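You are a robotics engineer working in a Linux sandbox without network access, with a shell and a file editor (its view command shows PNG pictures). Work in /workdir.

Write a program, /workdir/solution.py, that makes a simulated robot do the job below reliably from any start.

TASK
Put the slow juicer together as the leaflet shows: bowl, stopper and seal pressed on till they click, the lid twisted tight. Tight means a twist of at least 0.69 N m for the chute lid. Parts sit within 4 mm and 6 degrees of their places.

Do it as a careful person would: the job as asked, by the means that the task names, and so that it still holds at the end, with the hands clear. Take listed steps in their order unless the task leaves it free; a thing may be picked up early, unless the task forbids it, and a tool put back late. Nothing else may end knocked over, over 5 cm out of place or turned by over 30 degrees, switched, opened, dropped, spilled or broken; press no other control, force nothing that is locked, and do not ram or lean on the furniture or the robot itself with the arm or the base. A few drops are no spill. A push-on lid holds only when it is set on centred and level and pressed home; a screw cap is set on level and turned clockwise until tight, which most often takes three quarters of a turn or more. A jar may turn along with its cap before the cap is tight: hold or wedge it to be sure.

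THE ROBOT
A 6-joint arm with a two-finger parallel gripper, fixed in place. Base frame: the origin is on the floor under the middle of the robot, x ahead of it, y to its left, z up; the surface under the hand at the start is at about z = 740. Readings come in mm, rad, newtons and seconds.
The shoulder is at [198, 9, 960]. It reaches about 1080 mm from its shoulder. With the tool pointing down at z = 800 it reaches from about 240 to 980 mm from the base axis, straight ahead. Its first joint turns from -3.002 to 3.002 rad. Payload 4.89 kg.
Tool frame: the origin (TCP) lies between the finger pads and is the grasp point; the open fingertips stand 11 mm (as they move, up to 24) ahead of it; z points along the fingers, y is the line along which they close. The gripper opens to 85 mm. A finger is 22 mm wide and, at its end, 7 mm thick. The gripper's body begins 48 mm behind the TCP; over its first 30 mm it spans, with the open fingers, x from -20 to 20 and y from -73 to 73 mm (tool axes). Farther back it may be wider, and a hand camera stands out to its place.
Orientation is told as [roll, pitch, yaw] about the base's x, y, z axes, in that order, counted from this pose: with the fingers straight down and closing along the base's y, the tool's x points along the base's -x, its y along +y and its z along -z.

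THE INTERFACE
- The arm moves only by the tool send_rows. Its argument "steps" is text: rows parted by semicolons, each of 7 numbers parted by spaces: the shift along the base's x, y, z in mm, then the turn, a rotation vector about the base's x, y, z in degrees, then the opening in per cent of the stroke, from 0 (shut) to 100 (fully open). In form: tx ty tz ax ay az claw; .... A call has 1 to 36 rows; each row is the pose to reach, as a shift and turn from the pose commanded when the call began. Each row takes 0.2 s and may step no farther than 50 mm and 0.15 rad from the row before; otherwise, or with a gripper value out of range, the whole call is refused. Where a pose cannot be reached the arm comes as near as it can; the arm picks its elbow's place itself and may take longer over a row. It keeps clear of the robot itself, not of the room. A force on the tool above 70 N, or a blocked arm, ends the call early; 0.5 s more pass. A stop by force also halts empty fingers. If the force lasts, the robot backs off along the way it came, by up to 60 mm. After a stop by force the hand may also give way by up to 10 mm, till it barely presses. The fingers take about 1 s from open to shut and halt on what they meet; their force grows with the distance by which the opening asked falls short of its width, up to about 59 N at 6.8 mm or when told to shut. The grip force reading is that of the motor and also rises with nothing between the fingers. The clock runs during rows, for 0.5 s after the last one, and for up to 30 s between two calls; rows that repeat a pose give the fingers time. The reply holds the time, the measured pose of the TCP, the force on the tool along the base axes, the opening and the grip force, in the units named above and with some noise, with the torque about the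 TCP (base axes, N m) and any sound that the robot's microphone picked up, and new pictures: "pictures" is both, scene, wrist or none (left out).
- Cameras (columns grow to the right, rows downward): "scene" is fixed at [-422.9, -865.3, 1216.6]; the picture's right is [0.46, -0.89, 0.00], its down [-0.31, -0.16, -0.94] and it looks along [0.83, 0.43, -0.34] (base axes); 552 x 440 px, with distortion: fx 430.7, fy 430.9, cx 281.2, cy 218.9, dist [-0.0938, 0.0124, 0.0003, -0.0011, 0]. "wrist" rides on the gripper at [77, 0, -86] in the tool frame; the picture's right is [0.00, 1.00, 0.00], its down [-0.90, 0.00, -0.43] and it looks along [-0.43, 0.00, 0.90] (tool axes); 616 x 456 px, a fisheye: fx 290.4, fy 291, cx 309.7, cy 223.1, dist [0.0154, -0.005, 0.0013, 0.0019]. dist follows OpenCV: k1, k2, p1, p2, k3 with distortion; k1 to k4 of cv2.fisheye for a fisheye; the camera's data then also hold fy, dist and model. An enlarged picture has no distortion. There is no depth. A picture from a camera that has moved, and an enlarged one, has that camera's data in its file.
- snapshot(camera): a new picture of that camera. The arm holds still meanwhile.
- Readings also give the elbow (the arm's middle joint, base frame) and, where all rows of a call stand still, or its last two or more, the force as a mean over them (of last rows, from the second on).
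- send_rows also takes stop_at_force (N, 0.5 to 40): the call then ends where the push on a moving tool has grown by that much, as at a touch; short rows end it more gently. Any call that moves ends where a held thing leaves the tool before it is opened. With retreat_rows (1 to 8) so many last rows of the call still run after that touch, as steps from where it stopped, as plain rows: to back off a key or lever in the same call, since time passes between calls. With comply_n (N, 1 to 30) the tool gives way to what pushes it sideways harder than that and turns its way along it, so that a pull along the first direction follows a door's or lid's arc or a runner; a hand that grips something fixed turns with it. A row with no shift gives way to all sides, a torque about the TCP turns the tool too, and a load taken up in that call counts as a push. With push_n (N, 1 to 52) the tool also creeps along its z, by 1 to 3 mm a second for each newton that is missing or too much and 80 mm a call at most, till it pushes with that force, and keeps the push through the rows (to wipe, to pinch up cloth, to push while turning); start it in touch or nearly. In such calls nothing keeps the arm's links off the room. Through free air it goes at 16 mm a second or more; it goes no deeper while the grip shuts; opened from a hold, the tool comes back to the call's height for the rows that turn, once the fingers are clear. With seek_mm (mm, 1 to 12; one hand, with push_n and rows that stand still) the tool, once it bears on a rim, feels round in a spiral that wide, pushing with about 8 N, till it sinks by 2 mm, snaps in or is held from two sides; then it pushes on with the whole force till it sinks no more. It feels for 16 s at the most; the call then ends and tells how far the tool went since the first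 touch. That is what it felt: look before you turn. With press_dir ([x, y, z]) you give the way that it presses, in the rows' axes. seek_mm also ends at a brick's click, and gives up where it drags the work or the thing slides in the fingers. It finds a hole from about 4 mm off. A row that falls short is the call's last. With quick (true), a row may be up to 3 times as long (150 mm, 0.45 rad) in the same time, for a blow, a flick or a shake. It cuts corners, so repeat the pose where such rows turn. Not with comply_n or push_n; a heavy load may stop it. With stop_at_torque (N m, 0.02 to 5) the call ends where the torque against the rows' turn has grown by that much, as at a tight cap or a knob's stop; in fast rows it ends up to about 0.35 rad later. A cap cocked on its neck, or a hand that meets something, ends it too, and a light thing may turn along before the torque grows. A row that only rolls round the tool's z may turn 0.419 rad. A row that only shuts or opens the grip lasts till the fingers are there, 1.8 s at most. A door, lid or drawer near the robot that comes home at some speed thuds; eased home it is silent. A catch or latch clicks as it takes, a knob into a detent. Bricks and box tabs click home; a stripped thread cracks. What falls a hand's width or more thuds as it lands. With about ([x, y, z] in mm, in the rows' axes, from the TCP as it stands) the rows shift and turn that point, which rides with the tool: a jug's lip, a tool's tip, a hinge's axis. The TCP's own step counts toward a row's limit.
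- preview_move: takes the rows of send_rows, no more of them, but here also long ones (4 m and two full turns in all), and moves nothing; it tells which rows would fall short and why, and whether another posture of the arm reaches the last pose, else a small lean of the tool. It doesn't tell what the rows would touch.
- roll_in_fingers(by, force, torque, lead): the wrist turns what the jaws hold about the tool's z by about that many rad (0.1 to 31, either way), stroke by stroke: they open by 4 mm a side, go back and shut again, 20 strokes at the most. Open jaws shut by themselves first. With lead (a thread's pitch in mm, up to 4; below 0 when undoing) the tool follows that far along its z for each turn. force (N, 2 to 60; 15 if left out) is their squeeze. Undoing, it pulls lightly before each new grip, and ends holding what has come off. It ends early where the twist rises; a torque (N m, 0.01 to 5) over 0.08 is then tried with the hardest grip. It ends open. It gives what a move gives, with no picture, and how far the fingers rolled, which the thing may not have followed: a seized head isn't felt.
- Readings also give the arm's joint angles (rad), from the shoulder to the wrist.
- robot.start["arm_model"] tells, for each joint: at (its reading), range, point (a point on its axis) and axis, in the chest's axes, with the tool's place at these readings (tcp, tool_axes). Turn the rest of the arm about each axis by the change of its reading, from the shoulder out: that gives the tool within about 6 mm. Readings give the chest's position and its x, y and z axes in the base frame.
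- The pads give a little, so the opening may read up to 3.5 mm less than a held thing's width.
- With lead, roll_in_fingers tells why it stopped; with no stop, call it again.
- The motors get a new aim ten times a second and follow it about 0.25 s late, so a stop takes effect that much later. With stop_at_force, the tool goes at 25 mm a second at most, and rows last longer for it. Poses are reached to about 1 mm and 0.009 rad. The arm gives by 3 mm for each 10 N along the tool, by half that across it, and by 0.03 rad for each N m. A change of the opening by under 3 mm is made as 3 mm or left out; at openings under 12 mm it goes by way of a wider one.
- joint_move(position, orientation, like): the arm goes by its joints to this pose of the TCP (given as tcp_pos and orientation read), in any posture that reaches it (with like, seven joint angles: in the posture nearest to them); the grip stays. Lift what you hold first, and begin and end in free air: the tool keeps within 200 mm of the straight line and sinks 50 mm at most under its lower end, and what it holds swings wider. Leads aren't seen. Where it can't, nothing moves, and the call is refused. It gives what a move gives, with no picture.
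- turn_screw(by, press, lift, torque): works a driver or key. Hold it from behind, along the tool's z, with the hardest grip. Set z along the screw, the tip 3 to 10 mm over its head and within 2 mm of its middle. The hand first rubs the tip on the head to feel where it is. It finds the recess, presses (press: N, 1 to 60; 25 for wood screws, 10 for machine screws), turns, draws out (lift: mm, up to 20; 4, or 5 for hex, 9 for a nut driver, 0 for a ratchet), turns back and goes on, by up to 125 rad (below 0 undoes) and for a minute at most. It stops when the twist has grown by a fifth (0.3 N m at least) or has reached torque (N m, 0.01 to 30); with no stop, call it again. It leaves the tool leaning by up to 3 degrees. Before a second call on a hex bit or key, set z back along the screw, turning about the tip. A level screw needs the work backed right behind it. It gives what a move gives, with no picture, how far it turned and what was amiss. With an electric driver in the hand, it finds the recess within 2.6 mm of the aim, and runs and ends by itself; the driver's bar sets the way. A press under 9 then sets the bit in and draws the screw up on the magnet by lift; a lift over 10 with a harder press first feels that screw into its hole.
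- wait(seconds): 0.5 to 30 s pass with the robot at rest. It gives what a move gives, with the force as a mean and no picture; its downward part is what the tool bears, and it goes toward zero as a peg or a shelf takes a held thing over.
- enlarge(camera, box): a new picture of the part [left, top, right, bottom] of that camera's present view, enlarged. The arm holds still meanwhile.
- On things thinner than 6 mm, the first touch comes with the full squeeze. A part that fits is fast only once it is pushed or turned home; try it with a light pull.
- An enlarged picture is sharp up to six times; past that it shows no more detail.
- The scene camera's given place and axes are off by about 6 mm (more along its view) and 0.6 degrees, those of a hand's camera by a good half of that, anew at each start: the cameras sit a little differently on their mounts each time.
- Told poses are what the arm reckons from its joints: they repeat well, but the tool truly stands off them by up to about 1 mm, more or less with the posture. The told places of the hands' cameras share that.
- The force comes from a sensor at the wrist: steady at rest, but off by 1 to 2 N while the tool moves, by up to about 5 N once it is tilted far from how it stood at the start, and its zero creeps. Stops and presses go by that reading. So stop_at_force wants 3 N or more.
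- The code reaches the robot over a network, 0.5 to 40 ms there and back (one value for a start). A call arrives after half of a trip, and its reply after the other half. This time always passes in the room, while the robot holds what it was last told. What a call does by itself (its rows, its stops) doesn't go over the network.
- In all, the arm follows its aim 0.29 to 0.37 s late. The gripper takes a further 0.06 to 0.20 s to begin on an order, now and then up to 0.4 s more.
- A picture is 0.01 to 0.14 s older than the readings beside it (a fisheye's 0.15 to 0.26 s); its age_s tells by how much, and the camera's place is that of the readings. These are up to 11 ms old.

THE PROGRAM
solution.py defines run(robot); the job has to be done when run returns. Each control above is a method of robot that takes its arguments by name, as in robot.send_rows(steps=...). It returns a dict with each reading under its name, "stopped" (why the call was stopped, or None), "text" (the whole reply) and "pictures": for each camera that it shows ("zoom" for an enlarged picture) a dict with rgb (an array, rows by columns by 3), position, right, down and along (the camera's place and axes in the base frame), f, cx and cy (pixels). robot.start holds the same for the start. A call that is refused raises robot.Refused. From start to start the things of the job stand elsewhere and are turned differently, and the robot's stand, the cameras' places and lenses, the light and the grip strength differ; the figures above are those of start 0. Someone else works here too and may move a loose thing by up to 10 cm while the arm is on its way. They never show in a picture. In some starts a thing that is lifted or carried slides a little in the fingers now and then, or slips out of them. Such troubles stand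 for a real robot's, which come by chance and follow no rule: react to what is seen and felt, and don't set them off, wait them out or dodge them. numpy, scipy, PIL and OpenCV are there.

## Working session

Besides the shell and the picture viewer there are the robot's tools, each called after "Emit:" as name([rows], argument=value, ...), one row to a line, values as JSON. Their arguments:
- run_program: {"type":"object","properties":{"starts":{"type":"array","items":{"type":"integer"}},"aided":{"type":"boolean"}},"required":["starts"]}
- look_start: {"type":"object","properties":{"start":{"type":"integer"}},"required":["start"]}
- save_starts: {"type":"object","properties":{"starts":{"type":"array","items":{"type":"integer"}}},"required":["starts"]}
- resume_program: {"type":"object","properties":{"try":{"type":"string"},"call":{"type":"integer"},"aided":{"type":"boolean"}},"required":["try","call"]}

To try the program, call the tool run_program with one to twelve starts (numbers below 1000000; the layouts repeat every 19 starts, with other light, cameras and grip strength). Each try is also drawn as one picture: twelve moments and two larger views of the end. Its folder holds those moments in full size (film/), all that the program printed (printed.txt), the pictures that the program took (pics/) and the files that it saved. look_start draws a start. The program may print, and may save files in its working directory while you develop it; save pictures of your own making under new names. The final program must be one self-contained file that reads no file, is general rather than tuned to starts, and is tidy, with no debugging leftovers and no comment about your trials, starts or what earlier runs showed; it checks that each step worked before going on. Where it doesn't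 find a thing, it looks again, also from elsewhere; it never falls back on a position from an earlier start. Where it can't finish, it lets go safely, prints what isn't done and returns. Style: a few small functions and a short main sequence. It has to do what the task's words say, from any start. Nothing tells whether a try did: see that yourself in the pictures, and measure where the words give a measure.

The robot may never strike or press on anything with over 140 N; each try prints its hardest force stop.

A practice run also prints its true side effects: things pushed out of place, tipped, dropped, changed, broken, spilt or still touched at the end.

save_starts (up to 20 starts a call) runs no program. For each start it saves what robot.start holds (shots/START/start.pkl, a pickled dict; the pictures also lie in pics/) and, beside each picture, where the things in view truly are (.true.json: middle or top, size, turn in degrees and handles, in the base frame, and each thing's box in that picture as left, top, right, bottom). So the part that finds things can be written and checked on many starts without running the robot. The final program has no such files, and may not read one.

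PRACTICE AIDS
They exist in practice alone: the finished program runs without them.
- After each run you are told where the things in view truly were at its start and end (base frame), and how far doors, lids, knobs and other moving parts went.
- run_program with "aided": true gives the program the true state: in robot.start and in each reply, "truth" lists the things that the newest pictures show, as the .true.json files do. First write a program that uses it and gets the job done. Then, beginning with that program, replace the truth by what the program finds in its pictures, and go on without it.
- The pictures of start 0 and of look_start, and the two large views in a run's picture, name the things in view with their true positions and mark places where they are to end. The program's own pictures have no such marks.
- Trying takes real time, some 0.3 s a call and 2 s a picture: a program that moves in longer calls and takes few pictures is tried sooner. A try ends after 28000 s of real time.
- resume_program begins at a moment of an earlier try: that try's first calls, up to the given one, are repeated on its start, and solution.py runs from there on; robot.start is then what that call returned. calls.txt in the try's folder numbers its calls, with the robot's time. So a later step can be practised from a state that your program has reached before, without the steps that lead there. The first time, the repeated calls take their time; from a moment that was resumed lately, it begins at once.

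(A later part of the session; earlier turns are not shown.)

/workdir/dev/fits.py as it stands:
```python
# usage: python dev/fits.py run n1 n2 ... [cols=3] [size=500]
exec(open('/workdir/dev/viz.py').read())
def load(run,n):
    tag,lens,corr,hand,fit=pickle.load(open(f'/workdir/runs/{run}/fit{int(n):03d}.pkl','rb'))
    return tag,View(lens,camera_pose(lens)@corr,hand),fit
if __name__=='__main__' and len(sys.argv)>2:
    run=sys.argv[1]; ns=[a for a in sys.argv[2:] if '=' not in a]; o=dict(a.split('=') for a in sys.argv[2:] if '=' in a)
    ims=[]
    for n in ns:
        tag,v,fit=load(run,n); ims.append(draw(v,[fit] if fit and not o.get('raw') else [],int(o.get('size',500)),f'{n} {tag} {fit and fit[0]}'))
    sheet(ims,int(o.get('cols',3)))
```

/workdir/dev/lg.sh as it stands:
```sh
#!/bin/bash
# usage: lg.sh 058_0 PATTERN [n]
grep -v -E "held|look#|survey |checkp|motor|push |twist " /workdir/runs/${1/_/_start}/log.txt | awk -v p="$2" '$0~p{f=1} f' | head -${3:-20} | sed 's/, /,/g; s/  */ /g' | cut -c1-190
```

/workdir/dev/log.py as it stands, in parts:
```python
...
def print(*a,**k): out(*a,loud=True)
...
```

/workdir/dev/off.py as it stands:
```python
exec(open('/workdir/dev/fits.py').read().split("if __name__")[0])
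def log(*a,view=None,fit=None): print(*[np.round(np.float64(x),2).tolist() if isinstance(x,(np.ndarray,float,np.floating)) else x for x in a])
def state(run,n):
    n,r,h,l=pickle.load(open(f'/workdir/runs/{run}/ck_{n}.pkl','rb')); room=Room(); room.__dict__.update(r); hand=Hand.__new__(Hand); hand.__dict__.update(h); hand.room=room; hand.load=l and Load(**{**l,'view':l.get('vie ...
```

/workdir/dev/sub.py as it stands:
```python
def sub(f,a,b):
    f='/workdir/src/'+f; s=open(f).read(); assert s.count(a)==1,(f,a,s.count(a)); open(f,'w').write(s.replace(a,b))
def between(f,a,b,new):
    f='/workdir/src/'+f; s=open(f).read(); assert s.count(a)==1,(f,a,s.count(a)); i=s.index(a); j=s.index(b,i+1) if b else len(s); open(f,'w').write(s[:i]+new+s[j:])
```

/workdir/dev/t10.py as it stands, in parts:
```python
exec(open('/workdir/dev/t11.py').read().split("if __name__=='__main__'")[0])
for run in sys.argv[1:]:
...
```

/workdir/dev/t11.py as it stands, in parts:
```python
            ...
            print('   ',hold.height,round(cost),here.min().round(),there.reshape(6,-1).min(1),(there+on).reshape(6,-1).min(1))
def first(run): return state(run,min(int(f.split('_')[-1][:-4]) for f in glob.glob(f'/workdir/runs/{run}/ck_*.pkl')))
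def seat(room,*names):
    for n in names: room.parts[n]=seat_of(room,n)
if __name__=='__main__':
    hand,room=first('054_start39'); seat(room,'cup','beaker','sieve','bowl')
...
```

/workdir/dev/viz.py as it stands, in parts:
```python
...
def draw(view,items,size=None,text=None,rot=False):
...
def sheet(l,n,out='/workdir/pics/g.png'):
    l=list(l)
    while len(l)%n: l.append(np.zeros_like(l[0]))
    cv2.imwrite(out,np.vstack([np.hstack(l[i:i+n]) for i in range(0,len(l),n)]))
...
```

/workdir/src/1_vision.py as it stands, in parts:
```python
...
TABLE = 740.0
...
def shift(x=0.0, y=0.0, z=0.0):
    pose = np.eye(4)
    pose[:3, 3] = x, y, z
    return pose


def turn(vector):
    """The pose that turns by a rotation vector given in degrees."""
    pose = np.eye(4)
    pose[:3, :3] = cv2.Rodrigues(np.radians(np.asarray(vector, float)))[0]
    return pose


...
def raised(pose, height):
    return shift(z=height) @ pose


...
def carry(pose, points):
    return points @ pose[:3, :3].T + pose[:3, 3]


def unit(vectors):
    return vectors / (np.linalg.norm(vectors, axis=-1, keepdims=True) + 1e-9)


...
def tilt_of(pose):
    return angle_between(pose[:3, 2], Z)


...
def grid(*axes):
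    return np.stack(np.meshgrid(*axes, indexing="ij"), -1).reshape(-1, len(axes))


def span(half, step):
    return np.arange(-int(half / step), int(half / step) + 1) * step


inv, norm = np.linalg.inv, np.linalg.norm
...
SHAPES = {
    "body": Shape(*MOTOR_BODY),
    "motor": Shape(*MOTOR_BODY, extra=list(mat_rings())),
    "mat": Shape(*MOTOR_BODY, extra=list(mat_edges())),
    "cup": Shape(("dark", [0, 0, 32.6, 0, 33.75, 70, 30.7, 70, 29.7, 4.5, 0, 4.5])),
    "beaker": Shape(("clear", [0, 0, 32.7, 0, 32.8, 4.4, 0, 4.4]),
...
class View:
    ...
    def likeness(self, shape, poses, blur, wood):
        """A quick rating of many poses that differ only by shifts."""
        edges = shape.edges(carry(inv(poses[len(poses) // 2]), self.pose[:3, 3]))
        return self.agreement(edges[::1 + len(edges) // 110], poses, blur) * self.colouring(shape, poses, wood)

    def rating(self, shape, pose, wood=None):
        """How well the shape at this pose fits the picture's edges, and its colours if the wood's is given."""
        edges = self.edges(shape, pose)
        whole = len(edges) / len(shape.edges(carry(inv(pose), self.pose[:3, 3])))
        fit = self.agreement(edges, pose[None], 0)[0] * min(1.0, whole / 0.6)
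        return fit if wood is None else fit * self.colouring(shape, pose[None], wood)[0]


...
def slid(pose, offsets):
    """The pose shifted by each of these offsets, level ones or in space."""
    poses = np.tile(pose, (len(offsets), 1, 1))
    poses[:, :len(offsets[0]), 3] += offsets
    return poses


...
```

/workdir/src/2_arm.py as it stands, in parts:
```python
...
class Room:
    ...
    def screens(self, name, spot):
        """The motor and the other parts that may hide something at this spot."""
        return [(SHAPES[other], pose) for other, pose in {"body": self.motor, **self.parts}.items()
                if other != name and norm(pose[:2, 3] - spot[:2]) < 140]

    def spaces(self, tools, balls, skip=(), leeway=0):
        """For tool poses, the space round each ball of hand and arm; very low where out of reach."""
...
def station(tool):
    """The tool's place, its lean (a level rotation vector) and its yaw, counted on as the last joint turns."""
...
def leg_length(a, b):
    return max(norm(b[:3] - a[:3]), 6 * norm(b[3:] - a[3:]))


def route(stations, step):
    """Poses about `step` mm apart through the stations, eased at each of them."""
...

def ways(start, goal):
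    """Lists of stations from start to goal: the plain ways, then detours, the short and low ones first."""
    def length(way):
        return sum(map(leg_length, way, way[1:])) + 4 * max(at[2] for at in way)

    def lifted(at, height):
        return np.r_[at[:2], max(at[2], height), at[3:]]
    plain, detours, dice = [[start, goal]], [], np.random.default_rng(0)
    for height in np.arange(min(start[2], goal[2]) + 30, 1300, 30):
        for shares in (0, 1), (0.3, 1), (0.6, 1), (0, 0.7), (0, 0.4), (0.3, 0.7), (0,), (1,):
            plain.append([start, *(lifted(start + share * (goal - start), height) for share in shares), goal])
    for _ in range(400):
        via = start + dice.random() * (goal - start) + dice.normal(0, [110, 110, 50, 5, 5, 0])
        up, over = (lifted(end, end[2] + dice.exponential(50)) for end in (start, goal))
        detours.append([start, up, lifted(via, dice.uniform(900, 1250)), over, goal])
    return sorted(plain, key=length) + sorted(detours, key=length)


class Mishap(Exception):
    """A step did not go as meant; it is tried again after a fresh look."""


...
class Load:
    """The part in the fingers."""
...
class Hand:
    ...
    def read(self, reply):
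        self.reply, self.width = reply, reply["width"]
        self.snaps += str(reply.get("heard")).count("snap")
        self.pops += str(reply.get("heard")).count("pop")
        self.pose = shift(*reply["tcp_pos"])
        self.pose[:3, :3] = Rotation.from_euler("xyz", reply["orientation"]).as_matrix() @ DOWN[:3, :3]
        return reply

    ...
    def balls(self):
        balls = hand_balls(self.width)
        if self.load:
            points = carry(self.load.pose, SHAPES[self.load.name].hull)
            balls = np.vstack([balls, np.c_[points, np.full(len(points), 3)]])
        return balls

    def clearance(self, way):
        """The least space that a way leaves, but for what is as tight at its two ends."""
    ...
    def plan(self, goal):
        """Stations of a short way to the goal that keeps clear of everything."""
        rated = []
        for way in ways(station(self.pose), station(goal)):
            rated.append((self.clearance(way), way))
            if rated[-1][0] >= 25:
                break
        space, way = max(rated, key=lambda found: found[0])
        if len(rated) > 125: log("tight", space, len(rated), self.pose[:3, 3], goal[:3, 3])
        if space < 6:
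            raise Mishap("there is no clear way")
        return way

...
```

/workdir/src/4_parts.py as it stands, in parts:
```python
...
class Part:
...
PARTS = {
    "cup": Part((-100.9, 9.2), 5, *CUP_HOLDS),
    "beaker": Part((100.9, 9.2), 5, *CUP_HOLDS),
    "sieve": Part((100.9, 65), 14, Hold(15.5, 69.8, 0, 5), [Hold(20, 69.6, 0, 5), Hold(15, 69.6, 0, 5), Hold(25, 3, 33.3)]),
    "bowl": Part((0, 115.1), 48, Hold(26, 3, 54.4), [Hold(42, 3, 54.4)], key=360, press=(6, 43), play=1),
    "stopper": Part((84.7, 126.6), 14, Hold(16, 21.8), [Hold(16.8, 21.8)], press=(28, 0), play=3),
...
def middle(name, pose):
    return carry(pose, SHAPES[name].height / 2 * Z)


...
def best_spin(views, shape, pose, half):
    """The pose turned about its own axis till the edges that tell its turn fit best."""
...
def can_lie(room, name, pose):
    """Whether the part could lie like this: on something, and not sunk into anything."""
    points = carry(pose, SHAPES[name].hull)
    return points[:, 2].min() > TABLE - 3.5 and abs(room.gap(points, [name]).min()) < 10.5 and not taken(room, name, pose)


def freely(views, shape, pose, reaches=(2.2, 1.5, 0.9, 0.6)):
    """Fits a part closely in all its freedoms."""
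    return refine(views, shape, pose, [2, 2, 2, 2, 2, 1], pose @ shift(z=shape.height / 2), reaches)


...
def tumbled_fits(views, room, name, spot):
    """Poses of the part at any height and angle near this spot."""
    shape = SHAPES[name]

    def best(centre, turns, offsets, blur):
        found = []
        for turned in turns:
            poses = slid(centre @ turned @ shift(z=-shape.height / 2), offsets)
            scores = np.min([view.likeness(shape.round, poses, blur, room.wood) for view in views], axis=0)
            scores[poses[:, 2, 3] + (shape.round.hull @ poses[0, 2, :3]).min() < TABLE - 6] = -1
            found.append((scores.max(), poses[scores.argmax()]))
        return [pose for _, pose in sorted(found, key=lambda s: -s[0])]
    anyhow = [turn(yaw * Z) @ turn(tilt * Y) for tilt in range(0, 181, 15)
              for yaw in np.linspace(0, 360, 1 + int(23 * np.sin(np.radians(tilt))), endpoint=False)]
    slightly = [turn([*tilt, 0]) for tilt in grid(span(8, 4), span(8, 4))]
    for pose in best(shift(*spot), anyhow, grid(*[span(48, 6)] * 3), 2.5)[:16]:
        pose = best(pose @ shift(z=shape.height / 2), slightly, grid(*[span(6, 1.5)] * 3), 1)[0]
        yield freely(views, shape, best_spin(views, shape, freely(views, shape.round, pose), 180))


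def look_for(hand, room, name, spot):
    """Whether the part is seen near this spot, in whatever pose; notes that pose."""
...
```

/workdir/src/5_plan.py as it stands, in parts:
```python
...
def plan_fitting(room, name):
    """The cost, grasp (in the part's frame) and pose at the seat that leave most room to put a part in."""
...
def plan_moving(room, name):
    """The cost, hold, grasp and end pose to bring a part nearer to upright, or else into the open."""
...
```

```bash
cd /workdir; cp -r src src_058; cat > /tmp/ed.py <<'E'
exec(open('/workdir/dev/sub.py').read())
between('2_arm.py','def ways(start, goal):','class Mishap','''def ways(start, goal, loaded):
    """Lists of stations from start to goal, the short ones first; with a load, those that keep it low."""
    def effort(way):
        return sum(leg_length(a, b) * (a[2] + b[2] - 2 * low + (80 if loaded else 500)) for a, b in zip(way, way[1:]))

    def at_height(at, height):
        return np.r_[at[:2], height, at[3:]]

    def lifted(at, height):
        return at_height(at, max(at[2], height))
    low, dice = min(start[2], goal[2]), np.random.default_rng(0)
    plain, detours = [[start, goal]], []
    for height in np.arange(low + 20, 1300, 20):
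        for shares in (0, 1), (0.3, 1), (0.6, 1), (0, 0.7), (0, 0.4), (0.3, 0.7), (0,), (1,):
            plain.append([start, *(lifted(start + share * (goal - start), height) for share in shares), goal])
    for _ in range(400 * loaded):
        vias = start + np.sort(dice.random(2))[:, None] * (goal - start)
        vias[:, :2] += dice.uniform(0, 130) * (dice.normal(size=2) + dice.normal(size=(2, 2)) / 2)
        height = low + dice.exponential(30)
        plain.append([start, lifted(start, height), *(at_height(via, height) for via in vias),
                      at_height(vias[1], max(height, goal[2])), lifted(goal, height), goal])
    for _ in range(400):
        via = start + dice.random() * (goal - start) + dice.normal(0, [110, 110, 50, 5, 5, 0])
        up, over = (lifted(end, end[2] + dice.exponential(50)) for end in (start, goal))
        detours.append([start, up, lifted(via, dice.uniform(900, 1250)), over, goal])
    return sorted(plain, key=effort) + sorted(detours, key=effort)


''')
sub('2_arm.py','''        for way in ways(station(self.pose), station(goal)):
            rated.append((self.clearance(way), way))
            if rated[-1][0] >= 25:''','''        for way in ways(station(self.pose), station(goal), bool(self.load)):
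            rated.append((self.clearance(way), way))
            if rated[-1][0] >= (16 if self.load else 25):''')
sub('2_arm.py','if len(rated) > 125:','if len(rated) > 500:')
E
python3 /tmp/ed.py; cat > dev/t12.py <<'E'
exec(open('/workdir/dev/t11.py').read().split("if __name__=='__main__'")[0])
new_ways=ways
s=open('/workdir/src_058/2_arm.py').read(); exec(s[s.index('def ways('):s.index('class Mishap')].replace('def ways','def old_ways'))
def trial(hand,room,goal):
    res=[]
    for f,want in((lambda a,b:old_ways(a,b),25),(lambda a,b:new_ways(a,b,True),16)):
        t=time.time()
        for n,way in enumerate(f(station(hand.pose),station(goal))):
            c=hand.clearance(way)
            if c>=want: break
        P=np.array([hand.pose,*route(way,10)]); h=np.array([carry(p@hand.load.pose,SHAPES[hand.load.name].hull)[:,2].min()-TABLE for p in P]); dl=norm(np.diff(P[:,:3,3],axis=0),axis=1)
        res.append(f'n{n:3d} t{time.time()-t:4.1f} L{dl.sum():4.0f} >60:{dl[h[1:]>60].sum():4.0f} mean{(h[1:]*dl).sum()/dl.sum():4.0f}')
    return ' | '.join(res)
for run in sys.argv[1:]:
    hand,room=first(run); print(run)
    for name in PARTS:
        if name=='stopper':
            for k in range(2): c,h,g,e=plan_moving(room,name); room.parts[name]=e
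        c,g,st=plan_fitting(room,name); src=room.parts.pop(name); hand.pose=src@g; hand.width=PARTS[name].hold.width; hand.load=Load(name,inv(g),hand.width,src)
        heights = np.arange(25, 95, 5); spaces = room.spaces(np.array([raised(hand.pose, h) for h in heights]), hand.balls(), leeway=7).min(axis=1); hand.pose=raised(hand.pose,heights[np.minimum(spaces, 14).argmax()])
        print(f'{name:8s}',trial(hand,room,shift(*(-14*(name=='cup')*room.motor[:3,0]))@raised(st@g,PARTS[name].sink+15))); room.parts[name]=st
E
head -12 dev/viz.py; python3 dev/t12.py 058_start11 055_start51
```

```text
import sys,pickle,json,glob,time,os; sys.path.insert(0,'/workdir')
import numpy as np,cv2
exec(''.join(open(f).read() for f in sorted(glob.glob('/workdir/src/[1-9]*.py'))))
def draw(view,items,size=None,text=None,rot=False):
    im=(255*(view.lens['rgb']/255.)**.7).astype(np.uint8)[:,:,::-1].copy()
    for name,pose in items:
        e=view.edges(SHAPES[name],pose)
        for u in view.pixels(carry(pose,e[:,:3])): cv2.circle(im,np.int32(u.round()),1,(255,255,0),-1)
    if rot: im=im[::-1,::-1].copy()
    if size: im=cv2.resize(im,(size,size),interpolation=cv2.INTER_AREA)
    if text: cv2.putText(im,text,(3,14),0,.45,(0,255,255),1)
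    return im
058_start11
cup      n  5 t 0.1 L 219 >60:   0 mean  50 | n 33 t 0.1 L 189 >60:   0 mean  30
beaker   n  1 t 0.0 L 158 >60:   0 mean  46 | n 36 t 0.1 L 147 >60:   0 mean  30
sieve    n 41 t 0.4 L 493 >60: 462 mean 146 | n419 t 3.6 L 420 >60: 378 mean 133
bowl     n 37 t 0.5 L 382 >60: 346 mean 158 | n254 t 3.2 L 334 >60: 288 mean 133
stopper  n 44 t 0.5 L 475 >60: 439 mean 165 | n413 t 4.5 L 439 >60: 391 mean 149
seal     n 42 t 0.3 L 439 >60: 386 mean 149 | n302 t 2.2 L 439 >60: 386 mean 149
frame    n 43 t 0.5 L 385 >60: 348 mean 158 | n316 t 3.6 L 385 >60: 348 mean 158
basket   n 50 t 0.6 L 436 >60: 396 mean 168 | n210 t 2.6 L 384 >60: 337 mean 147
auger    n 52 t 0.7 L 379 >60: 344 mean 176 | n206 t 2.8 L 324 >60: 290 mean 156
lid      n 50 t 0.8 L 492 >60: 441 mean 169 | n278 t 5.7 L 476 >60: 424 mean 162
hopper   n 70 t 1.2 L 453 >60: 419 mean 215 | n445 t 8.1 L 452 >60: 419 mean 221
pusher   n 74 t 1.5 L 456 >60: 424 mean 218 | n407 t 8.9 L 456 >60: 424 mean 218
055_start51
cup      n  9 t 0.1 L 256 >60: 157 mean  66 | n 57 t 0.3 L 229 >60:   0 mean  32
beaker   n  9 t 0.1 L 270 >60: 167 mean  66 | n176 t 1.3 L 288 >60:   0 mean  44
sieve    n 19 t 0.1 L 207 >60: 171 mean  92 | n 66 t 0.4 L 188 >60: 143 mean  81
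bowl     n 42 t 0.4 L 364 >60: 322 mean 147 | n147 t 1.3 L 329 >60: 286 mean 133
stopper  n 31 t 0.4 L 251 >60: 218 mean 129 | n267 t 2.7 L 427 >60: 226 mean  99
seal     n 47 t 0.3 L 334 >60: 303 mean 156 | n256 t 1.6 L 295 >60: 264 mean 148
frame    n 43 t 0.5 L 377 >60: 341 mean 158 | n313 t 3.4 L 377 >60: 341 mean 158
basket   n 50 t 0.6 L 464 >60: 419 mean 169 | n219 t 2.9 L 414 >60: 367 mean 148
auger    n 51 t 0.9 L 327 >60: 292 mean 166 | n357 t 5.8 L 326 >60: 297 mean 164
lid      n 50 t 0.9 L 484 >60: 457 mean 184 | n234 t 5.1 L 434 >60: 407 mean 163
hopper   n 62 t 2.0 L 416 >60: 416 mean 259 | n474 t15.6 L 397 >60: 397 mean 253
pusher   n239 t 6.7 L 547 >60: 511 mean 224 | n463 t13.3 L 477 >60: 445 mean 229
```

```bash
cd /workdir; cat > /tmp/ed.py <<'E'
exec(open('/workdir/dev/sub.py').read())
sub('2_arm.py','for _ in range(400 * loaded):','for _ in range(400 if loaded and abs(goal[2] - start[2]) < 60 else 0):')
sub('2_arm.py','(16 if self.load else 25)','(18 if self.load else 25)')
E
python3 /tmp/ed.py; sed -i 's/True),16)/True),18)/' dev/t12.py; for r in 054_start38 054_start39 054_start43 054_start47 054_start48 058_start0 058_start10 058_start13; do python3 - $r <<'E'
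import sys
s=open('/workdir/dev/t12.py').read().replace("for name in PARTS:","for name in ['cup','beaker','sieve']:"); exec(s)
E
done; dev/lg.sh 058_19 "DROP auger" 30
```

```text
054_start38
cup      n 17 t 0.2 L 325 >60: 238 mean  84 | n263 t 1.7 L 283 >60: 179 mean  66
beaker   n  1 t 0.0 L 190 >60:   0 mean  46 | n 56 t 0.2 L 184 >60:   0 mean  31
sieve    n 19 t 0.1 L 202 >60: 171 mean  92 | n 27 t 0.2 L 189 >60: 158 mean  86
054_start39
cup      n  9 t 0.1 L 246 >60: 150 mean  65 | n 72 t 0.4 L 213 >60:   0 mean  33
beaker   n  9 t 0.1 L 294 >60: 185 mean  66 | n214 t 1.7 L 299 >60:   0 mean  47
sieve    n 19 t 0.1 L 208 >60: 171 mean  92 | n 24 t 0.2 L 195 >60: 164 mean  86
054_start43
cup      n  1 t 0.0 L 213 >60:   0 mean  46 | n 47 t 0.2 L 209 >60:   0 mean  31
beaker   n  9 t 0.1 L 269 >60: 166 mean  66 | n 71 t 0.4 L 261 >60:   0 mean  33
sieve    n 18 t 0.1 L 274 >60: 237 mean  95 | n 22 t 0.2 L 259 >60: 195 mean  81
054_start47
cup      n  1 t 0.0 L 226 >60:   0 mean  46 | n 40 t 0.2 L 223 >60:   0 mean  31
beaker   n 17 t 0.3 L 351 >60: 260 mean  83 | n268 t 2.3 L 372 >60:   0 mean  54
sieve    n 18 t 0.1 L 250 >60: 200 mean  88 | n 22 t 0.2 L 234 >60: 177 mean  81
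054_start48
cup      n  1 t 0.0 L 171 >60:   0 mean  46 | n 50 t 0.2 L 203 >60:   0 mean  31
beaker   n 21 t 0.3 L 360 >60: 288 mean  91 | n357 t 4.4 L 330 >60: 253 mean  90
sieve    n 18 t 0.1 L 219 >60: 176 mean  88 | n 22 t 0.2 L 202 >60: 149 mean  81
058_start0
cup      n 17 t 0.2 L 325 >60: 238 mean  84 | n263 t 1.8 L 283 >60: 179 mean  66
beaker   n  1 t 0.0 L 190 >60:   0 mean  46 | n 56 t 0.3 L 184 >60:   0 mean  31
sieve    n 19 t 0.1 L 202 >60: 172 mean  92 | n 27 t 0.2 L 190 >60: 159 mean  86
058_start10
cup      n  1 t 0.0 L 171 >60:   0 mean  46 | n 50 t 0.2 L 203 >60:   0 mean  31
beaker   n 21 t 0.3 L 360 >60: 288 mean  91 | n357 t 3.9 L 331 >60: 253 mean  90
sieve    n 18 t 0.1 L 219 >60: 176 mean  88 | n 22 t 0.2 L 202 >60: 149 mean  81
058_start13
cup      n  9 t 0.1 L 256 >60: 157 mean  66 | n108 t 0.6 L 239 >60:   0 mean  36
beaker   n  9 t 0.1 L 270 >60: 167 mean  66 | n209 t 1.7 L 273 >60:   0 mean  47
sieve    n 19 t 0.2 L 207 >60: 171 mean  92 | n 24 t 0.2 L 195 >60: 163 mean  86
 574 1250.5 DROP auger [-11,-6,235]
 576 1253.2 auger: -
 581 1267.2 look auger seat_fits [0.03,0.03,0.03,0.01] [0.01,0.34,31.68] [396.33,-509.29,937.28] 0.56 #160
 581 1267.2 look auger tumbled_fits [0.4,0.32,0.28,0.27] [-12.4,-18.64,44.54] [394.13,-505.19,897.03] 142.6 #162
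 583 1302.7 wide auger 0.15 [548.48,-609.84,758.83] 109.98 False #164
 583 1302.7 wide auger 0.1 [318.24,-524.89,769.6] 180.0 True #165
 585 1310.9 wide auger 0.24 [-37.32,-547.55,758.83] 109.98 True #166
 585 1310.9 wide auger 0.22 [-10.7,-522.19,758.83] 109.98 True #167
 587 1318.6 wide auger 0.18 [256.4,-621.63,769.6] 180.0 True #168
 587 1318.6 wide auger 0.17 [139.49,-918.04,769.6] 180.0 True #169
 589 1325.9 wide auger 0.38 [341.09,-452.46,769.6] 180.0 True #170
 593 1340.0 look auger table_fits [0.06,0.06,0.02,0.02] [59.28,-68.32,-107.05] [286.05,-483.43,758.83] 109.98 #171
 593 1340.0 look auger tumbled_fits [0.08,0.07,0.06,0.06] [50.31,-59.09,-51.2] [326.2,-508.14,796.6] 162.32 #173
 593 1340.0 wide auger 0.32 [362.32,-452.51,758.83] 109.98 False #175
 595 1374.0 wide auger 0.24 [562.56,-558.27,769.6] 180.0 False #176
 595 1374.0 wide auger 0.22 [551.04,-557.4,758.83] 109.98 False #177
 597 1383.3 wide auger 0.22 [388.73,-103.51,769.6] 0.0 True #178
 597 1383.3 wide auger 0.21 [400.32,-116.6,769.6] 180.0 True #179
 599 1391.5 wide auger 0.25 [274.79,-235.89,769.6] 180.0 True #180
 599 1391.5 wide auger 0.19 [269.53,-220.97,758.83] 109.98 True #181
 603 1404.1 look auger seat_fits [0.1,0.07,0.04,0.04] [-0.15,-0.42,-0.06] [396.11,-508.94,905.54] 0.39 #182
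 603 1404.1 look auger tumbled_fits [0.45,0.43,0.41,0.4] [-15.46,-17.75,44.71] [390.8,-505.54,898.91] 137.43 #184
 603 1404.1 turning auger inf None
 603 1404.1 auger: there is no room to take the auger
 608 1443.9 look auger seat_fits [0.1,0.07,0.05,0.04] [-0.19,0.35,-0.12] [396.1,-509.38,905.48] 0.75 #186
 608 1443.9 look auger tumbled_fits [0.51,0.42,0.41,0.4] [-9.66,-12.41,39.85] [399.51,-498.34,887.11] 166.17 #188
 608 1443.9 turning auger inf None
 608 1443.9 auger: there is no room to take the auger
 613 1483.7 look auger seat_fits [0.08,0.06,0.04,0.03] [-0.36,0.15,-0.33] [396.16,-509.1,905.27] 0.6 #190
 613 1483.7 look auger tumbled_fits [0.54,0.51,0.44,0.43] [-10.45,-12.17,40.09] [400.09,-497.84,887.3] 166.55 #192
```

```bash
cd /workdir; python3 dev/fits.py 058_start19 162 163 184 185 190 193 cols=3 size=400; grep -n -i auger runs/058_start19/*.txt | grep -v log.txt | head -5; ls runs/058_start19 | grep -v -E "^fit|^ck"
```

```text
runs/058_start19/printed.txt:12:DROP auger [-11, -6, 235]
runs/058_start19/printed.txt:13:auger: -
runs/058_start19/printed.txt:14:auger: there is no room to take the auger
runs/058_start19/printed.txt:15:auger: there is no room to take the auger
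runs/058_start19/printed.txt:16:auger: there is no room to take the auger
calls.txt
film
film.png
log.txt
pics
printed.txt
solution.py
```

View /workdir/pics/g.png

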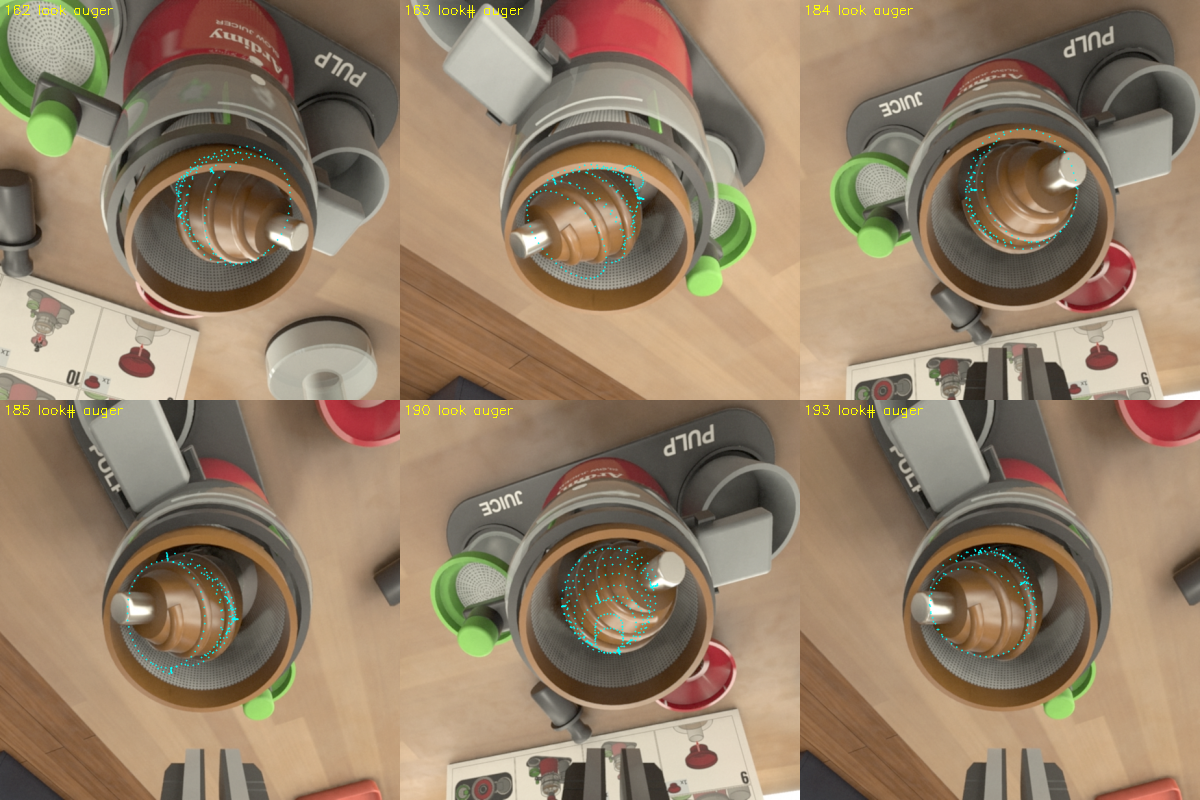

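```bash
cd /workdir; ls runs/058_start19/ck_* | tr '\n' ' '; cat > dev/t13.py <<'E'
exec(open('/workdir/dev/t11.py').read().split("if __name__=='__main__'")[0])
np.set_printoptions(precision=2)
def near_state(run,call):
    ns=sorted(int(f.split('_')[-1][:-4]) for f in glob.glob(f'/workdir/runs/{run}/ck_*.pkl')); return state(run,max(n for n in ns if n<=call))
def case(run,call,a,name,spot=None):
    hand,room=near_state(run,call); views=[load(run,n)[1] for n in (a,a+1)]; room.parts.pop(name,None)
    if spot is None:
        # where the two central rays meet
        A=np.zeros((3,3)); b=np.zeros(3)
        for v in views:
            d=v.pose[:3,:3]@unit(np.r_[(v.size/2-[v.lens['cx'],v.lens['cy']])/v.lens['f'],1]); M=np.eye(3)-np.outer(d,d); A+=M; b+=M@v.pose[:3,3]
        spot=np.linalg.solve(A,b)
    for v in views: v.screens=room.screens(name,spot)
    return room,views,spot
def rate(room,views,name,p): return np.mean([v.rating(SHAPES[name],p,room.wood) for v in views])
if __name__=='__main__':
    room,views,spot=case('058_start19',600,184,'auger'); print(spot, carry(inv(room.motor),spot)); shape=SHAPES['auger']
    t=time.time()
    anyhow = [turn(yaw * Z) @ turn(tilt * Y) for tilt in range(0, 181, 15) for yaw in np.linspace(0, 360, 1 + int(23 * np.sin(np.radians(tilt))), endpoint=False)]
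    for sh,sp in ((shape.round,[0]),(shape,[0,60,120])):
        found=[]
        for turned in anyhow:
          for a in sp:
            poses = slid(shift(*spot) @ turned @turn(a*Z)@ shift(z=-shape.height / 2), grid(*[span(48, 6)] * 3))
            scores = np.min([view.likeness(sh, poses, 2.5, room.wood) for view in views], axis=0); found.append((scores.max(),poses[scores.argmax()]))
        found.sort(key=lambda s:-s[0]); print(time.time()-t)
        for i,(s,p) in enumerate(found):
            if i<5 or (tilt_of(p)<50 and i<90): print(i,round(s,3),round(tilt_of(p)),carry(inv(room.motor),middle('auger',p)),(inv(room.motor)@p)[:2,2])
E
python3 dev/t13.py
```

```text
runs/058_start19/ck_140.pkl runs/058_start19/ck_156.pkl runs/058_start19/ck_216.pkl runs/058_start19/ck_231.pkl runs/058_start19/ck_27.pkl runs/058_start19/ck_272.pkl runs/058_start19/ck_286.pkl runs/058_start19/ck_301.pkl runs/058_start19/ck_400.pkl runs/058_start19/ck_417.pkl runs/058_start19/ck_463.pkl runs/058_start19/ck_486.pkl runs/058_start19/ck_501.pkl runs/058_start19/ck_51.pkl runs/058_start19/ck_558.pkl runs/058_start19/ck_576.pkl runs/058_start19/ck_603.pkl runs/058_start19/ck_608.pkl runs/058_start19/ck_613.pkl runs/058_start19/ck_618.pkl runs/058_start19/ck_623.pkl runs/058_start19/ck_632.pkl runs/058_start19/ck_637.pkl runs/058_start19/ck_642.pkl runs/058_start19/ck_647.pkl runs/058_start19/ck_65.pkl [ 392.88 -508.73  885.52] [  1.85  -2.7  145.52]
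12.550591945648193
0 0.348 165 [-10.88 -15.43 145.52] [ 0.18 -0.18]
1 0.343 180 [-15.12 -11.18 145.52] [-0.  0.]
2 0.336 165 [-10.88  -6.94 145.52] [0.07 0.25]
3 0.321 165 [ -6.64 -11.18 145.52] [0.25 0.07]
4 0.319 150 [ -2.39 -15.43 145.52] [ 0.48 -0.13]
18 0.211 45 [-19.36 -15.42 181.52] [-0.54 -0.45]
27 0.185 15 [ -2.39  -6.94 175.52] [-0.25 -0.07]
31 0.18 30 [ -2.39  -6.94 169.52] [-0.48  0.13]
47 0.17 45 [-15.12 -19.67 175.52] [-0.67 -0.22]
58 0.162 45 [-10.88 -15.43 175.52] [0.45 0.54]
60 0.161 30 [ -6.63  -2.7  163.52] [-0.35 -0.35]
63 0.16 45 [-10.88 -15.43 175.52] [0.22 0.67]
70 0.158 30 [-10.88 -15.43 175.52] [-0.48 -0.13]
80 0.153 0 [-15.12 -28.15 175.52] [0. 0.]
89 0.149 15 [ 10.34 -11.18 127.52] [-0.07 -0.25]
57.42504358291626
0 0.304 150 [ -2.39  -6.94 151.52] [0.48 0.13]
1 0.303 150 [ -2.39  -6.94 157.52] [0.35 0.35]
2 0.297 135 [  1.85  -2.7  151.52] [0.62 0.34]
3 0.294 150 [ -6.63  -2.7  151.52] [0.13 0.48]
4 0.291 135 [ -2.39   1.55 157.52] [0.45 0.54]
53 0.222 45 [-19.36 -15.42 181.52] [-0.54 -0.45]
64 0.212 45 [-19.36 -15.42 181.52] [-0.54 -0.45]
80 0.199 30 [-15.12 -11.18 181.52] [-0.35 -0.35]
85 0.194 15 [-15.12 -11.18 181.52] [-0.25 -0.07]
87 0.193 30 [-19.36 -15.42 181.52] [-0.35 -0.35]
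```

```bash
cd /workdir; cat > /tmp/ed.py <<'E'
exec(open('/workdir/dev/sub.py').read())
sub('4_parts.py','''    anyhow = [turn(yaw * Z) @ turn(tilt * Y) for tilt in range(0, 181, 15)
              for yaw in np.linspace(0, 360, 1 + int(23 * np.sin(np.radians(tilt))), endpoint=False)]
    slightly = [turn([*tilt, 0]) for tilt in grid(span(8, 4), span(8, 4))]
    for pose in best(shift(*spot), anyhow, grid(*[span(48, 6)] * 3), 2.5)[:16]:
        pose = best(pose @ shift(z=shape.height / 2), slightly, grid(*[span(6, 1.5)] * 3), 1)[0]
        yield freely(views, shape, best_spin(views, shape, freely(views, shape.round, pose), 180))
''','''    slightly = [turn([*tilt, 0]) for tilt in grid(span(8, 4), span(8, 4))]
    for tilt in range(0, 181, 15):
        yaws = np.linspace(0, 360, 1 + int(23 * np.sin(np.radians(tilt))), endpoint=False)
        for pose in best(shift(*spot), [turn(yaw * Z) @ turn(tilt * Y) for yaw in yaws], grid(*[span(48, 6)] * 3), 2.5)[:2]:
            pose = best(pose @ shift(z=shape.height / 2), slightly, grid(*[span(6, 1.5)] * 3), 1)[0]
            yield freely(views, shape, best_spin(views, shape, freely(views, shape.round, pose), 180))
''')
E
python3 /tmp/ed.py; cat > dev/t14.py <<'E'
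exec(open('/workdir/dev/t13.py').read().split("if __name__=='__main__'")[0])
def report(run,call,a,name,search=None,top=3):
    room,views,spot=case(run,call,a,name); t=time.time()
    ps=[p for p in (search or tumbled_fits)(views,room,name,spot)]; rs=np.array([rate(room,views,name,p) for p in ps]); print(run,a,name,round(time.time()-t),'s')
    for i in np.argsort(-rs)[:top]: print('  ',round(rs[i],2),round(tilt_of(ps[i])),carry(inv(room.motor),middle(name,ps[i])),can_lie(room,name,ps[i]))
    return room,views,ps[rs.argmax()] if ps else None
if __name__=='__main__':
    ims=[]
    for a in (162,184,192):
        room,views,p=report('058_start19',600,a,'auger'); ims+=[draw(v,[('auger',p)],300) for v in views]
    sheet(ims,3)
E
python3 dev/t14.py
```

```text
Traceback (most recent call last):
  File "/workdir/dev/t14.py", line 1, in <module>
    exec(open('/workdir/dev/t13.py').read().split("if __name__=='__main__'")[0])
    ~~~~^^^^^^^^^^^^^^^^^^^^^^^^^^^^^^^^^^^^^^^^^^^^^^^^^^^^^^^^^^^^^^^^^^^^^^^^
  File "<string>", line 1
    exec(open('/workdir/dev/t11.py').read().split("
                                                  ^
SyntaxError: unterminated string literal (detected at line 1)
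```

```bash
cd /workdir; cat > /tmp/f.py <<'E'
import re
s=open('dev/t13.py').read(); body=s.split('\n',1)[1]; body=body[:body.index("if __name__")]
t=open('dev/t11.py').read(); t=t[:t.index("if __name__")]
u=open('dev/t14.py').read().split('\n',1)[1]; i=u.index("if __name__")
open('dev/lib.py','w').write(t+body+u[:i]); open('dev/t14.py','w').write("exec(open('/workdir/dev/lib.py').read())\n"+u[i:])
E
python3 /tmp/f.py; python3 dev/t14.py
```

```text
058_start19 162 auger 146 s
   0.49 45 [-17.02 -14.3  177.19] True
   0.34 143 [ -1.68  -5.19 156.94] True
   0.32 138 [ -6.85   2.35 152.95] True
058_start19 184 auger 150 s
   0.55 45 [-16.89 -14.2  177.33] True
   0.52 169 [-11.11  -7.1  145.67] False
   0.49 170 [ -8.96  -7.01 145.52] False
058_start19 192 auger 166 s
   0.56 45 [-17.1  -14.16 176.88] True
   0.52 164 [-10.65  -5.58 146.33] True
   0.47 165 [-10.24  -5.24 146.33] False
```

```bash
cd /workdir; dev/lg.sh 058_1 "DROP pusher" 40 | cut -c1-130; dev/lg.sh 058_0 "DROP cup" 400 | tail -45 | cut -c1-150 | head -32
```

```text
 581 1197.6 DROP pusher [16,24,325]
 582 1199.0 ! send_rows {'heard': 'thud'} [542.5,-465.8,1163.1]
 583 1200.5 pusher: -
 588 1210.4 look pusher seat_fits [0.04,0.03,0.01,0.01] [0.72,-0.63,-0.56] [536.73,-438.77,991.98] 1.32 #143
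 588 1210.4 look pusher tumbled_fits [0.2,0.15,0.15,0.13] [1.89,-3.01,49.46] [540.13,-441.76,955.26] 169.37 #145
 590 1241.6 wide pusher 0.25 [603.0,-404.54,762.5] 83.55 False #147
 590 1241.6 wide pusher 0.25 [472.66,-410.82,783.75] 180.0 True #148
 592 1252.2 wide pusher 0.27 [417.91,-499.51,783.75] 180.0 True #149
 592 1252.2 wide pusher 0.23 [413.42,-498.72,783.75] 0.0 True #150
 594 1259.7 wide pusher 0.29 [522.48,-550.19,762.5] 83.55 True #151
 599 1282.2 look pusher table_fits [0.13,0.12,0.1,0.09] [120.69,11.05,-121.3] [459.3,-531.26,783.75] 180.0 #152
 599 1282.2 look pusher tumbled_fits [0.19,0.19,0.15,0.11] [90.35,55.2,-96.58] [509.5,-535.36,808.91] 171.86 #154
 599 1282.2 wide pusher 0.27 [522.86,-551.81,762.5] 83.55 True #156
 601 1317.7 wide pusher 0.29 [615.68,-394.45,783.75] 0.0 True #157
 605 1331.2 look pusher table_fits [0.18,0.18,0.17,0.17] [-119.7,1.3,-208.8] [622.43,-354.44,783.75] 0.0 #158
 605 1331.2 look pusher tumbled_fits [0.3,0.3,0.24,0.19] [-119.53,-6.5,-115.63] [602.6,-380.43,806.2] 128.05 #160
 605 1331.2 wide pusher 0.28 [642.45,-394.09,762.5] 83.55 True #162
 609 1370.8 look pusher table_fits [0.32,0.3,0.27,0.27] [-104.96,16.49,-208.8] [622.75,-375.6,783.75] 0.0 #163
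 609 1370.8 look pusher tumbled_fits [0.31,0.3,0.3,0.25] [-106.6,18.88,-118.7] [628.14,-371.04,786.73] 172.52 #165
 611 1403.7 wide pusher 0.41 [650.63,-355.47,783.75] 0.0 True #167
 615 1414.6 look pusher table_fits [0.28,0.26,0.23,0.23] [-109.53,-8.74,-121.3] [608.14,-354.52,783.75] 180.0 #168
 615 1414.6 look pusher tumbled_fits [0.27,0.25,0.24,0.24] [-113.3,9.86,-177.42] [618.42,-359.7,814.45] 10.1 #170
 615 1414.6 wide pusher 0.27 [646.1,-424.9,762.5] 83.55 True #172
 617 1445.2 wide pusher 0.32 [545.32,-19.06,762.5] 83.55 True #173
 621 1458.9 look pusher table_fits [0.14,0.14,0.13,0.13] [-240.19,-299.45,-121.3] [495.05,-56.53,783.75] 180.0 #174
 621 1458.9 look pusher tumbled_fits [0.12,0.1,0.09,0.09] [-304.24,-312.63,-129.56] [552.75,-8.46,781.82] 148.78 #176
 621 1458.9 wide pusher 0.31 [599.68,-319.75,783.75] 180.0 True #178
 626 1503.8 look pusher table_fits [0.3,0.25,0.22,0.22] [-117.99,-0.07,-121.3] [620.25,-354.67,783.75] 180.0 #179
 626 1503.8 look pusher tumbled_fits [0.31,0.31,0.29,0.28] [-117.9,0.33,-113.85] [613.46,-373.69,796.01] 152.89 #181
 628 1537.1 wide pusher 0.55 [593.46,-355.77,783.75] 180.0 True #183
 632 1548.5 look pusher table_fits [0.21,0.21,0.18,0.16] [-117.74,-9.13,-208.8] [613.67,-348.44,783.75] 0.0 #184
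 632 1548.5 look pusher tumbled_fits [0.27,0.25,0.23,0.23] [-114.61,-13.32,-115.66] [605.59,-379.81,803.57] 132.52 #186
 632 1548.5 wide pusher 0.42 [450.22,-493.3,783.75] 180.0 True #188
 637 1591.9 look pusher table_fits [0.25,0.2,0.2,0.19] [119.88,-7.21,-121.3] [446.96,-517.77,783.75] 180.0 #189
 637 1591.9 look pusher tumbled_fits [0.21,0.19,0.14,0.12] [140.14,-24.75,-125.9] [434.02,-494.17,790.15] 138.46 #191
 641 1630.1 look pusher seat_fits [0.04,0.04,0.03,0.03] [1.14,1.08,0.57] [536.51,-439.06,993.11] 0.93 #193
 641 1630.1 look pusher tumbled_fits [0.18,0.15,0.13,0.12] [2.83,-2.1,51.96] [541.7,-439.2,957.81] 168.98 #195
 645 1665.5 look pusher tumbled_fits 0.08 [-0.55,27.74,-19.75] [538.28,-418.43,921.76] 99.6 #197
 649 1708.2 look pusher tumbled_fits [0.17,0.17,0.15,0.15] [110.44,24.41,-111.84] [460.66,-507.14,805.56] 135.88 #199
 654 1758.6 look pusher tumbled_fits [0.36,0.32,0.31,0.31] [-104.24,13.59,-123.98] [592.61,-377.04,790.99] 140.65 #201
 132 662.2 look cup seat_fits [0.15,0.11] [-0.84,-0.78,4.31] [467.66,-436.76,788.51] 0.99 #97
 132 662.2 look cup table_fits [0.23,0.18,0.16,0.15] [-23.86,29.24,23.4] [472.67,-454.09,773.17] 89.06 #99
 132 662.2 look cup tumbled_fits 0.25 [-23.16,28.27,29.87] [472.2,-430.72,789.35] 72.93 #101
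 134 690.0 wide cup 0.58 [293.3,-575.03,775.0] 180.0 True #103
 138 700.8 look cup table_fits [0.27,0.26,0.25,0.17] [216.04,4.54,23.4] [294.02,-567.17,773.17] 89.06 #104
 138 700.8 look cup tumbled_fits [0.32,0.26,0.26,0.25] [222.8,-32.01,50.45] [311.01,-549.64,786.73] 111.65 #106
 138 700.8 wide cup 0.58 [292.12,-575.13,775.0] 0.0 True #108
 142 730.6 look cup table_fits [0.28,0.26,0.24,0.21] [198.89,-30.93,60.8] [304.87,-555.67,775.0] 180.0 #109
 142 730.6 look cup tumbled_fits [0.29,0.28,0.26,0.22] [174.45,-30.75,31.96] [299.29,-560.69,795.46] 65.89 #111
 144 756.2 wide cup 0.54 [435.9,-879.43,773.17] 89.06 False #113
 144 756.2 wide cup 0.5 [445.9,-888.93,773.17] 89.06 False #114
 146 761.8 wide cup 0.55 [473.44,-458.04,775.0] 180.0 True #115
 150 773.2 look cup seat_fits [0.16,0.14] [-0.82,0.98,4.05] [467.94,-437.54,788.24] 1.68 #116
 150 773.2 look cup table_fits [0.29,0.28,0.25,0.25] [0.22,-0.75,60.8] [467.0,-436.94,775.0] 180.0 #118
 150 773.2 look cup tumbled_fits [0.33,0.32,0.29,0.25] [-7.17,32.65,56.61] [473.08,-432.77,791.79] 113.63 #120
 150 773.2 wide cup 0.49 [348.4,-790.06,775.0] 0.0 False #122
 152 801.8 wide cup 0.58 [515.88,-367.12,773.17] 89.06 True #123
 156 812.4 look cup table_fits [0.23,0.22,0.21,0.16] [-3.66,21.39,23.4] [455.59,-431.5,773.17] 89.06 #124
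 156 812.4 look cup tumbled_fits [0.38,0.37,0.34,0.32] [-88.68,-2.6,52.95] [498.85,-368.48,784.44] 120.38 #126
 156 812.4 wide cup 0.54 [533.64,-370.35,775.0] 180.0 True #128
 160 841.6 look cup table_fits 0.13 [-8.5,4.45,-9.2] [476.85,-434.47,775.0] 0.0 #129
 160 841.6 look cup tumbled_fits [0.34,0.34,0.31,0.31] [-168.82,-6.4,44.42] [585.28,-342.87,812.82] 56.72 #131
 162 866.1 wide cup 0.53 [597.41,-301.34,775.0] 180.0 False #133
 162 866.1 wide cup 0.47 [617.76,-300.21,773.17] 89.06 False #134
 164 871.5 wide cup 0.65 [435.82,-426.55,775.0] 180.0 True #135
 168 881.6 look cup table_fits [0.25,0.25,0.2,0.2] [-2.08,-0.38,60.8] [468.88,-435.57,775.0] 180.0 #136
 168 881.6 look cup tumbled_fits [0.25,0.25,0.23,0.22] [-7.62,-28.21,46.77] [475.68,-435.75,783.63] 110.65 #138
 168 881.6 wide cup 0.64 [434.87,-424.69,775.0] 0.0 True #140
 172 909.5 look cup table_fits [0.28,0.25,0.2,0.2] [-25.17,25.99,23.4] [471.25,-450.7,773.17] 89.06 #141
 172 909.5 look cup tumbled_fits [0.27,0.25,0.24] [1.26,-38.61,23.69] [467.91,-431.17,775.63] 85.52 #143
 176 939.8 look cup seat_fits [0.22,0.2] [0.76,-0.21,3.18] [467.24,-437.36,787.37] 0.68 #145
 176 939.8 look cup table_fits [0.25,0.24,0.23,0.23] [-6.24,-11.01,60.8] [464.34,-425.11,775.0] 180.0 #147
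```

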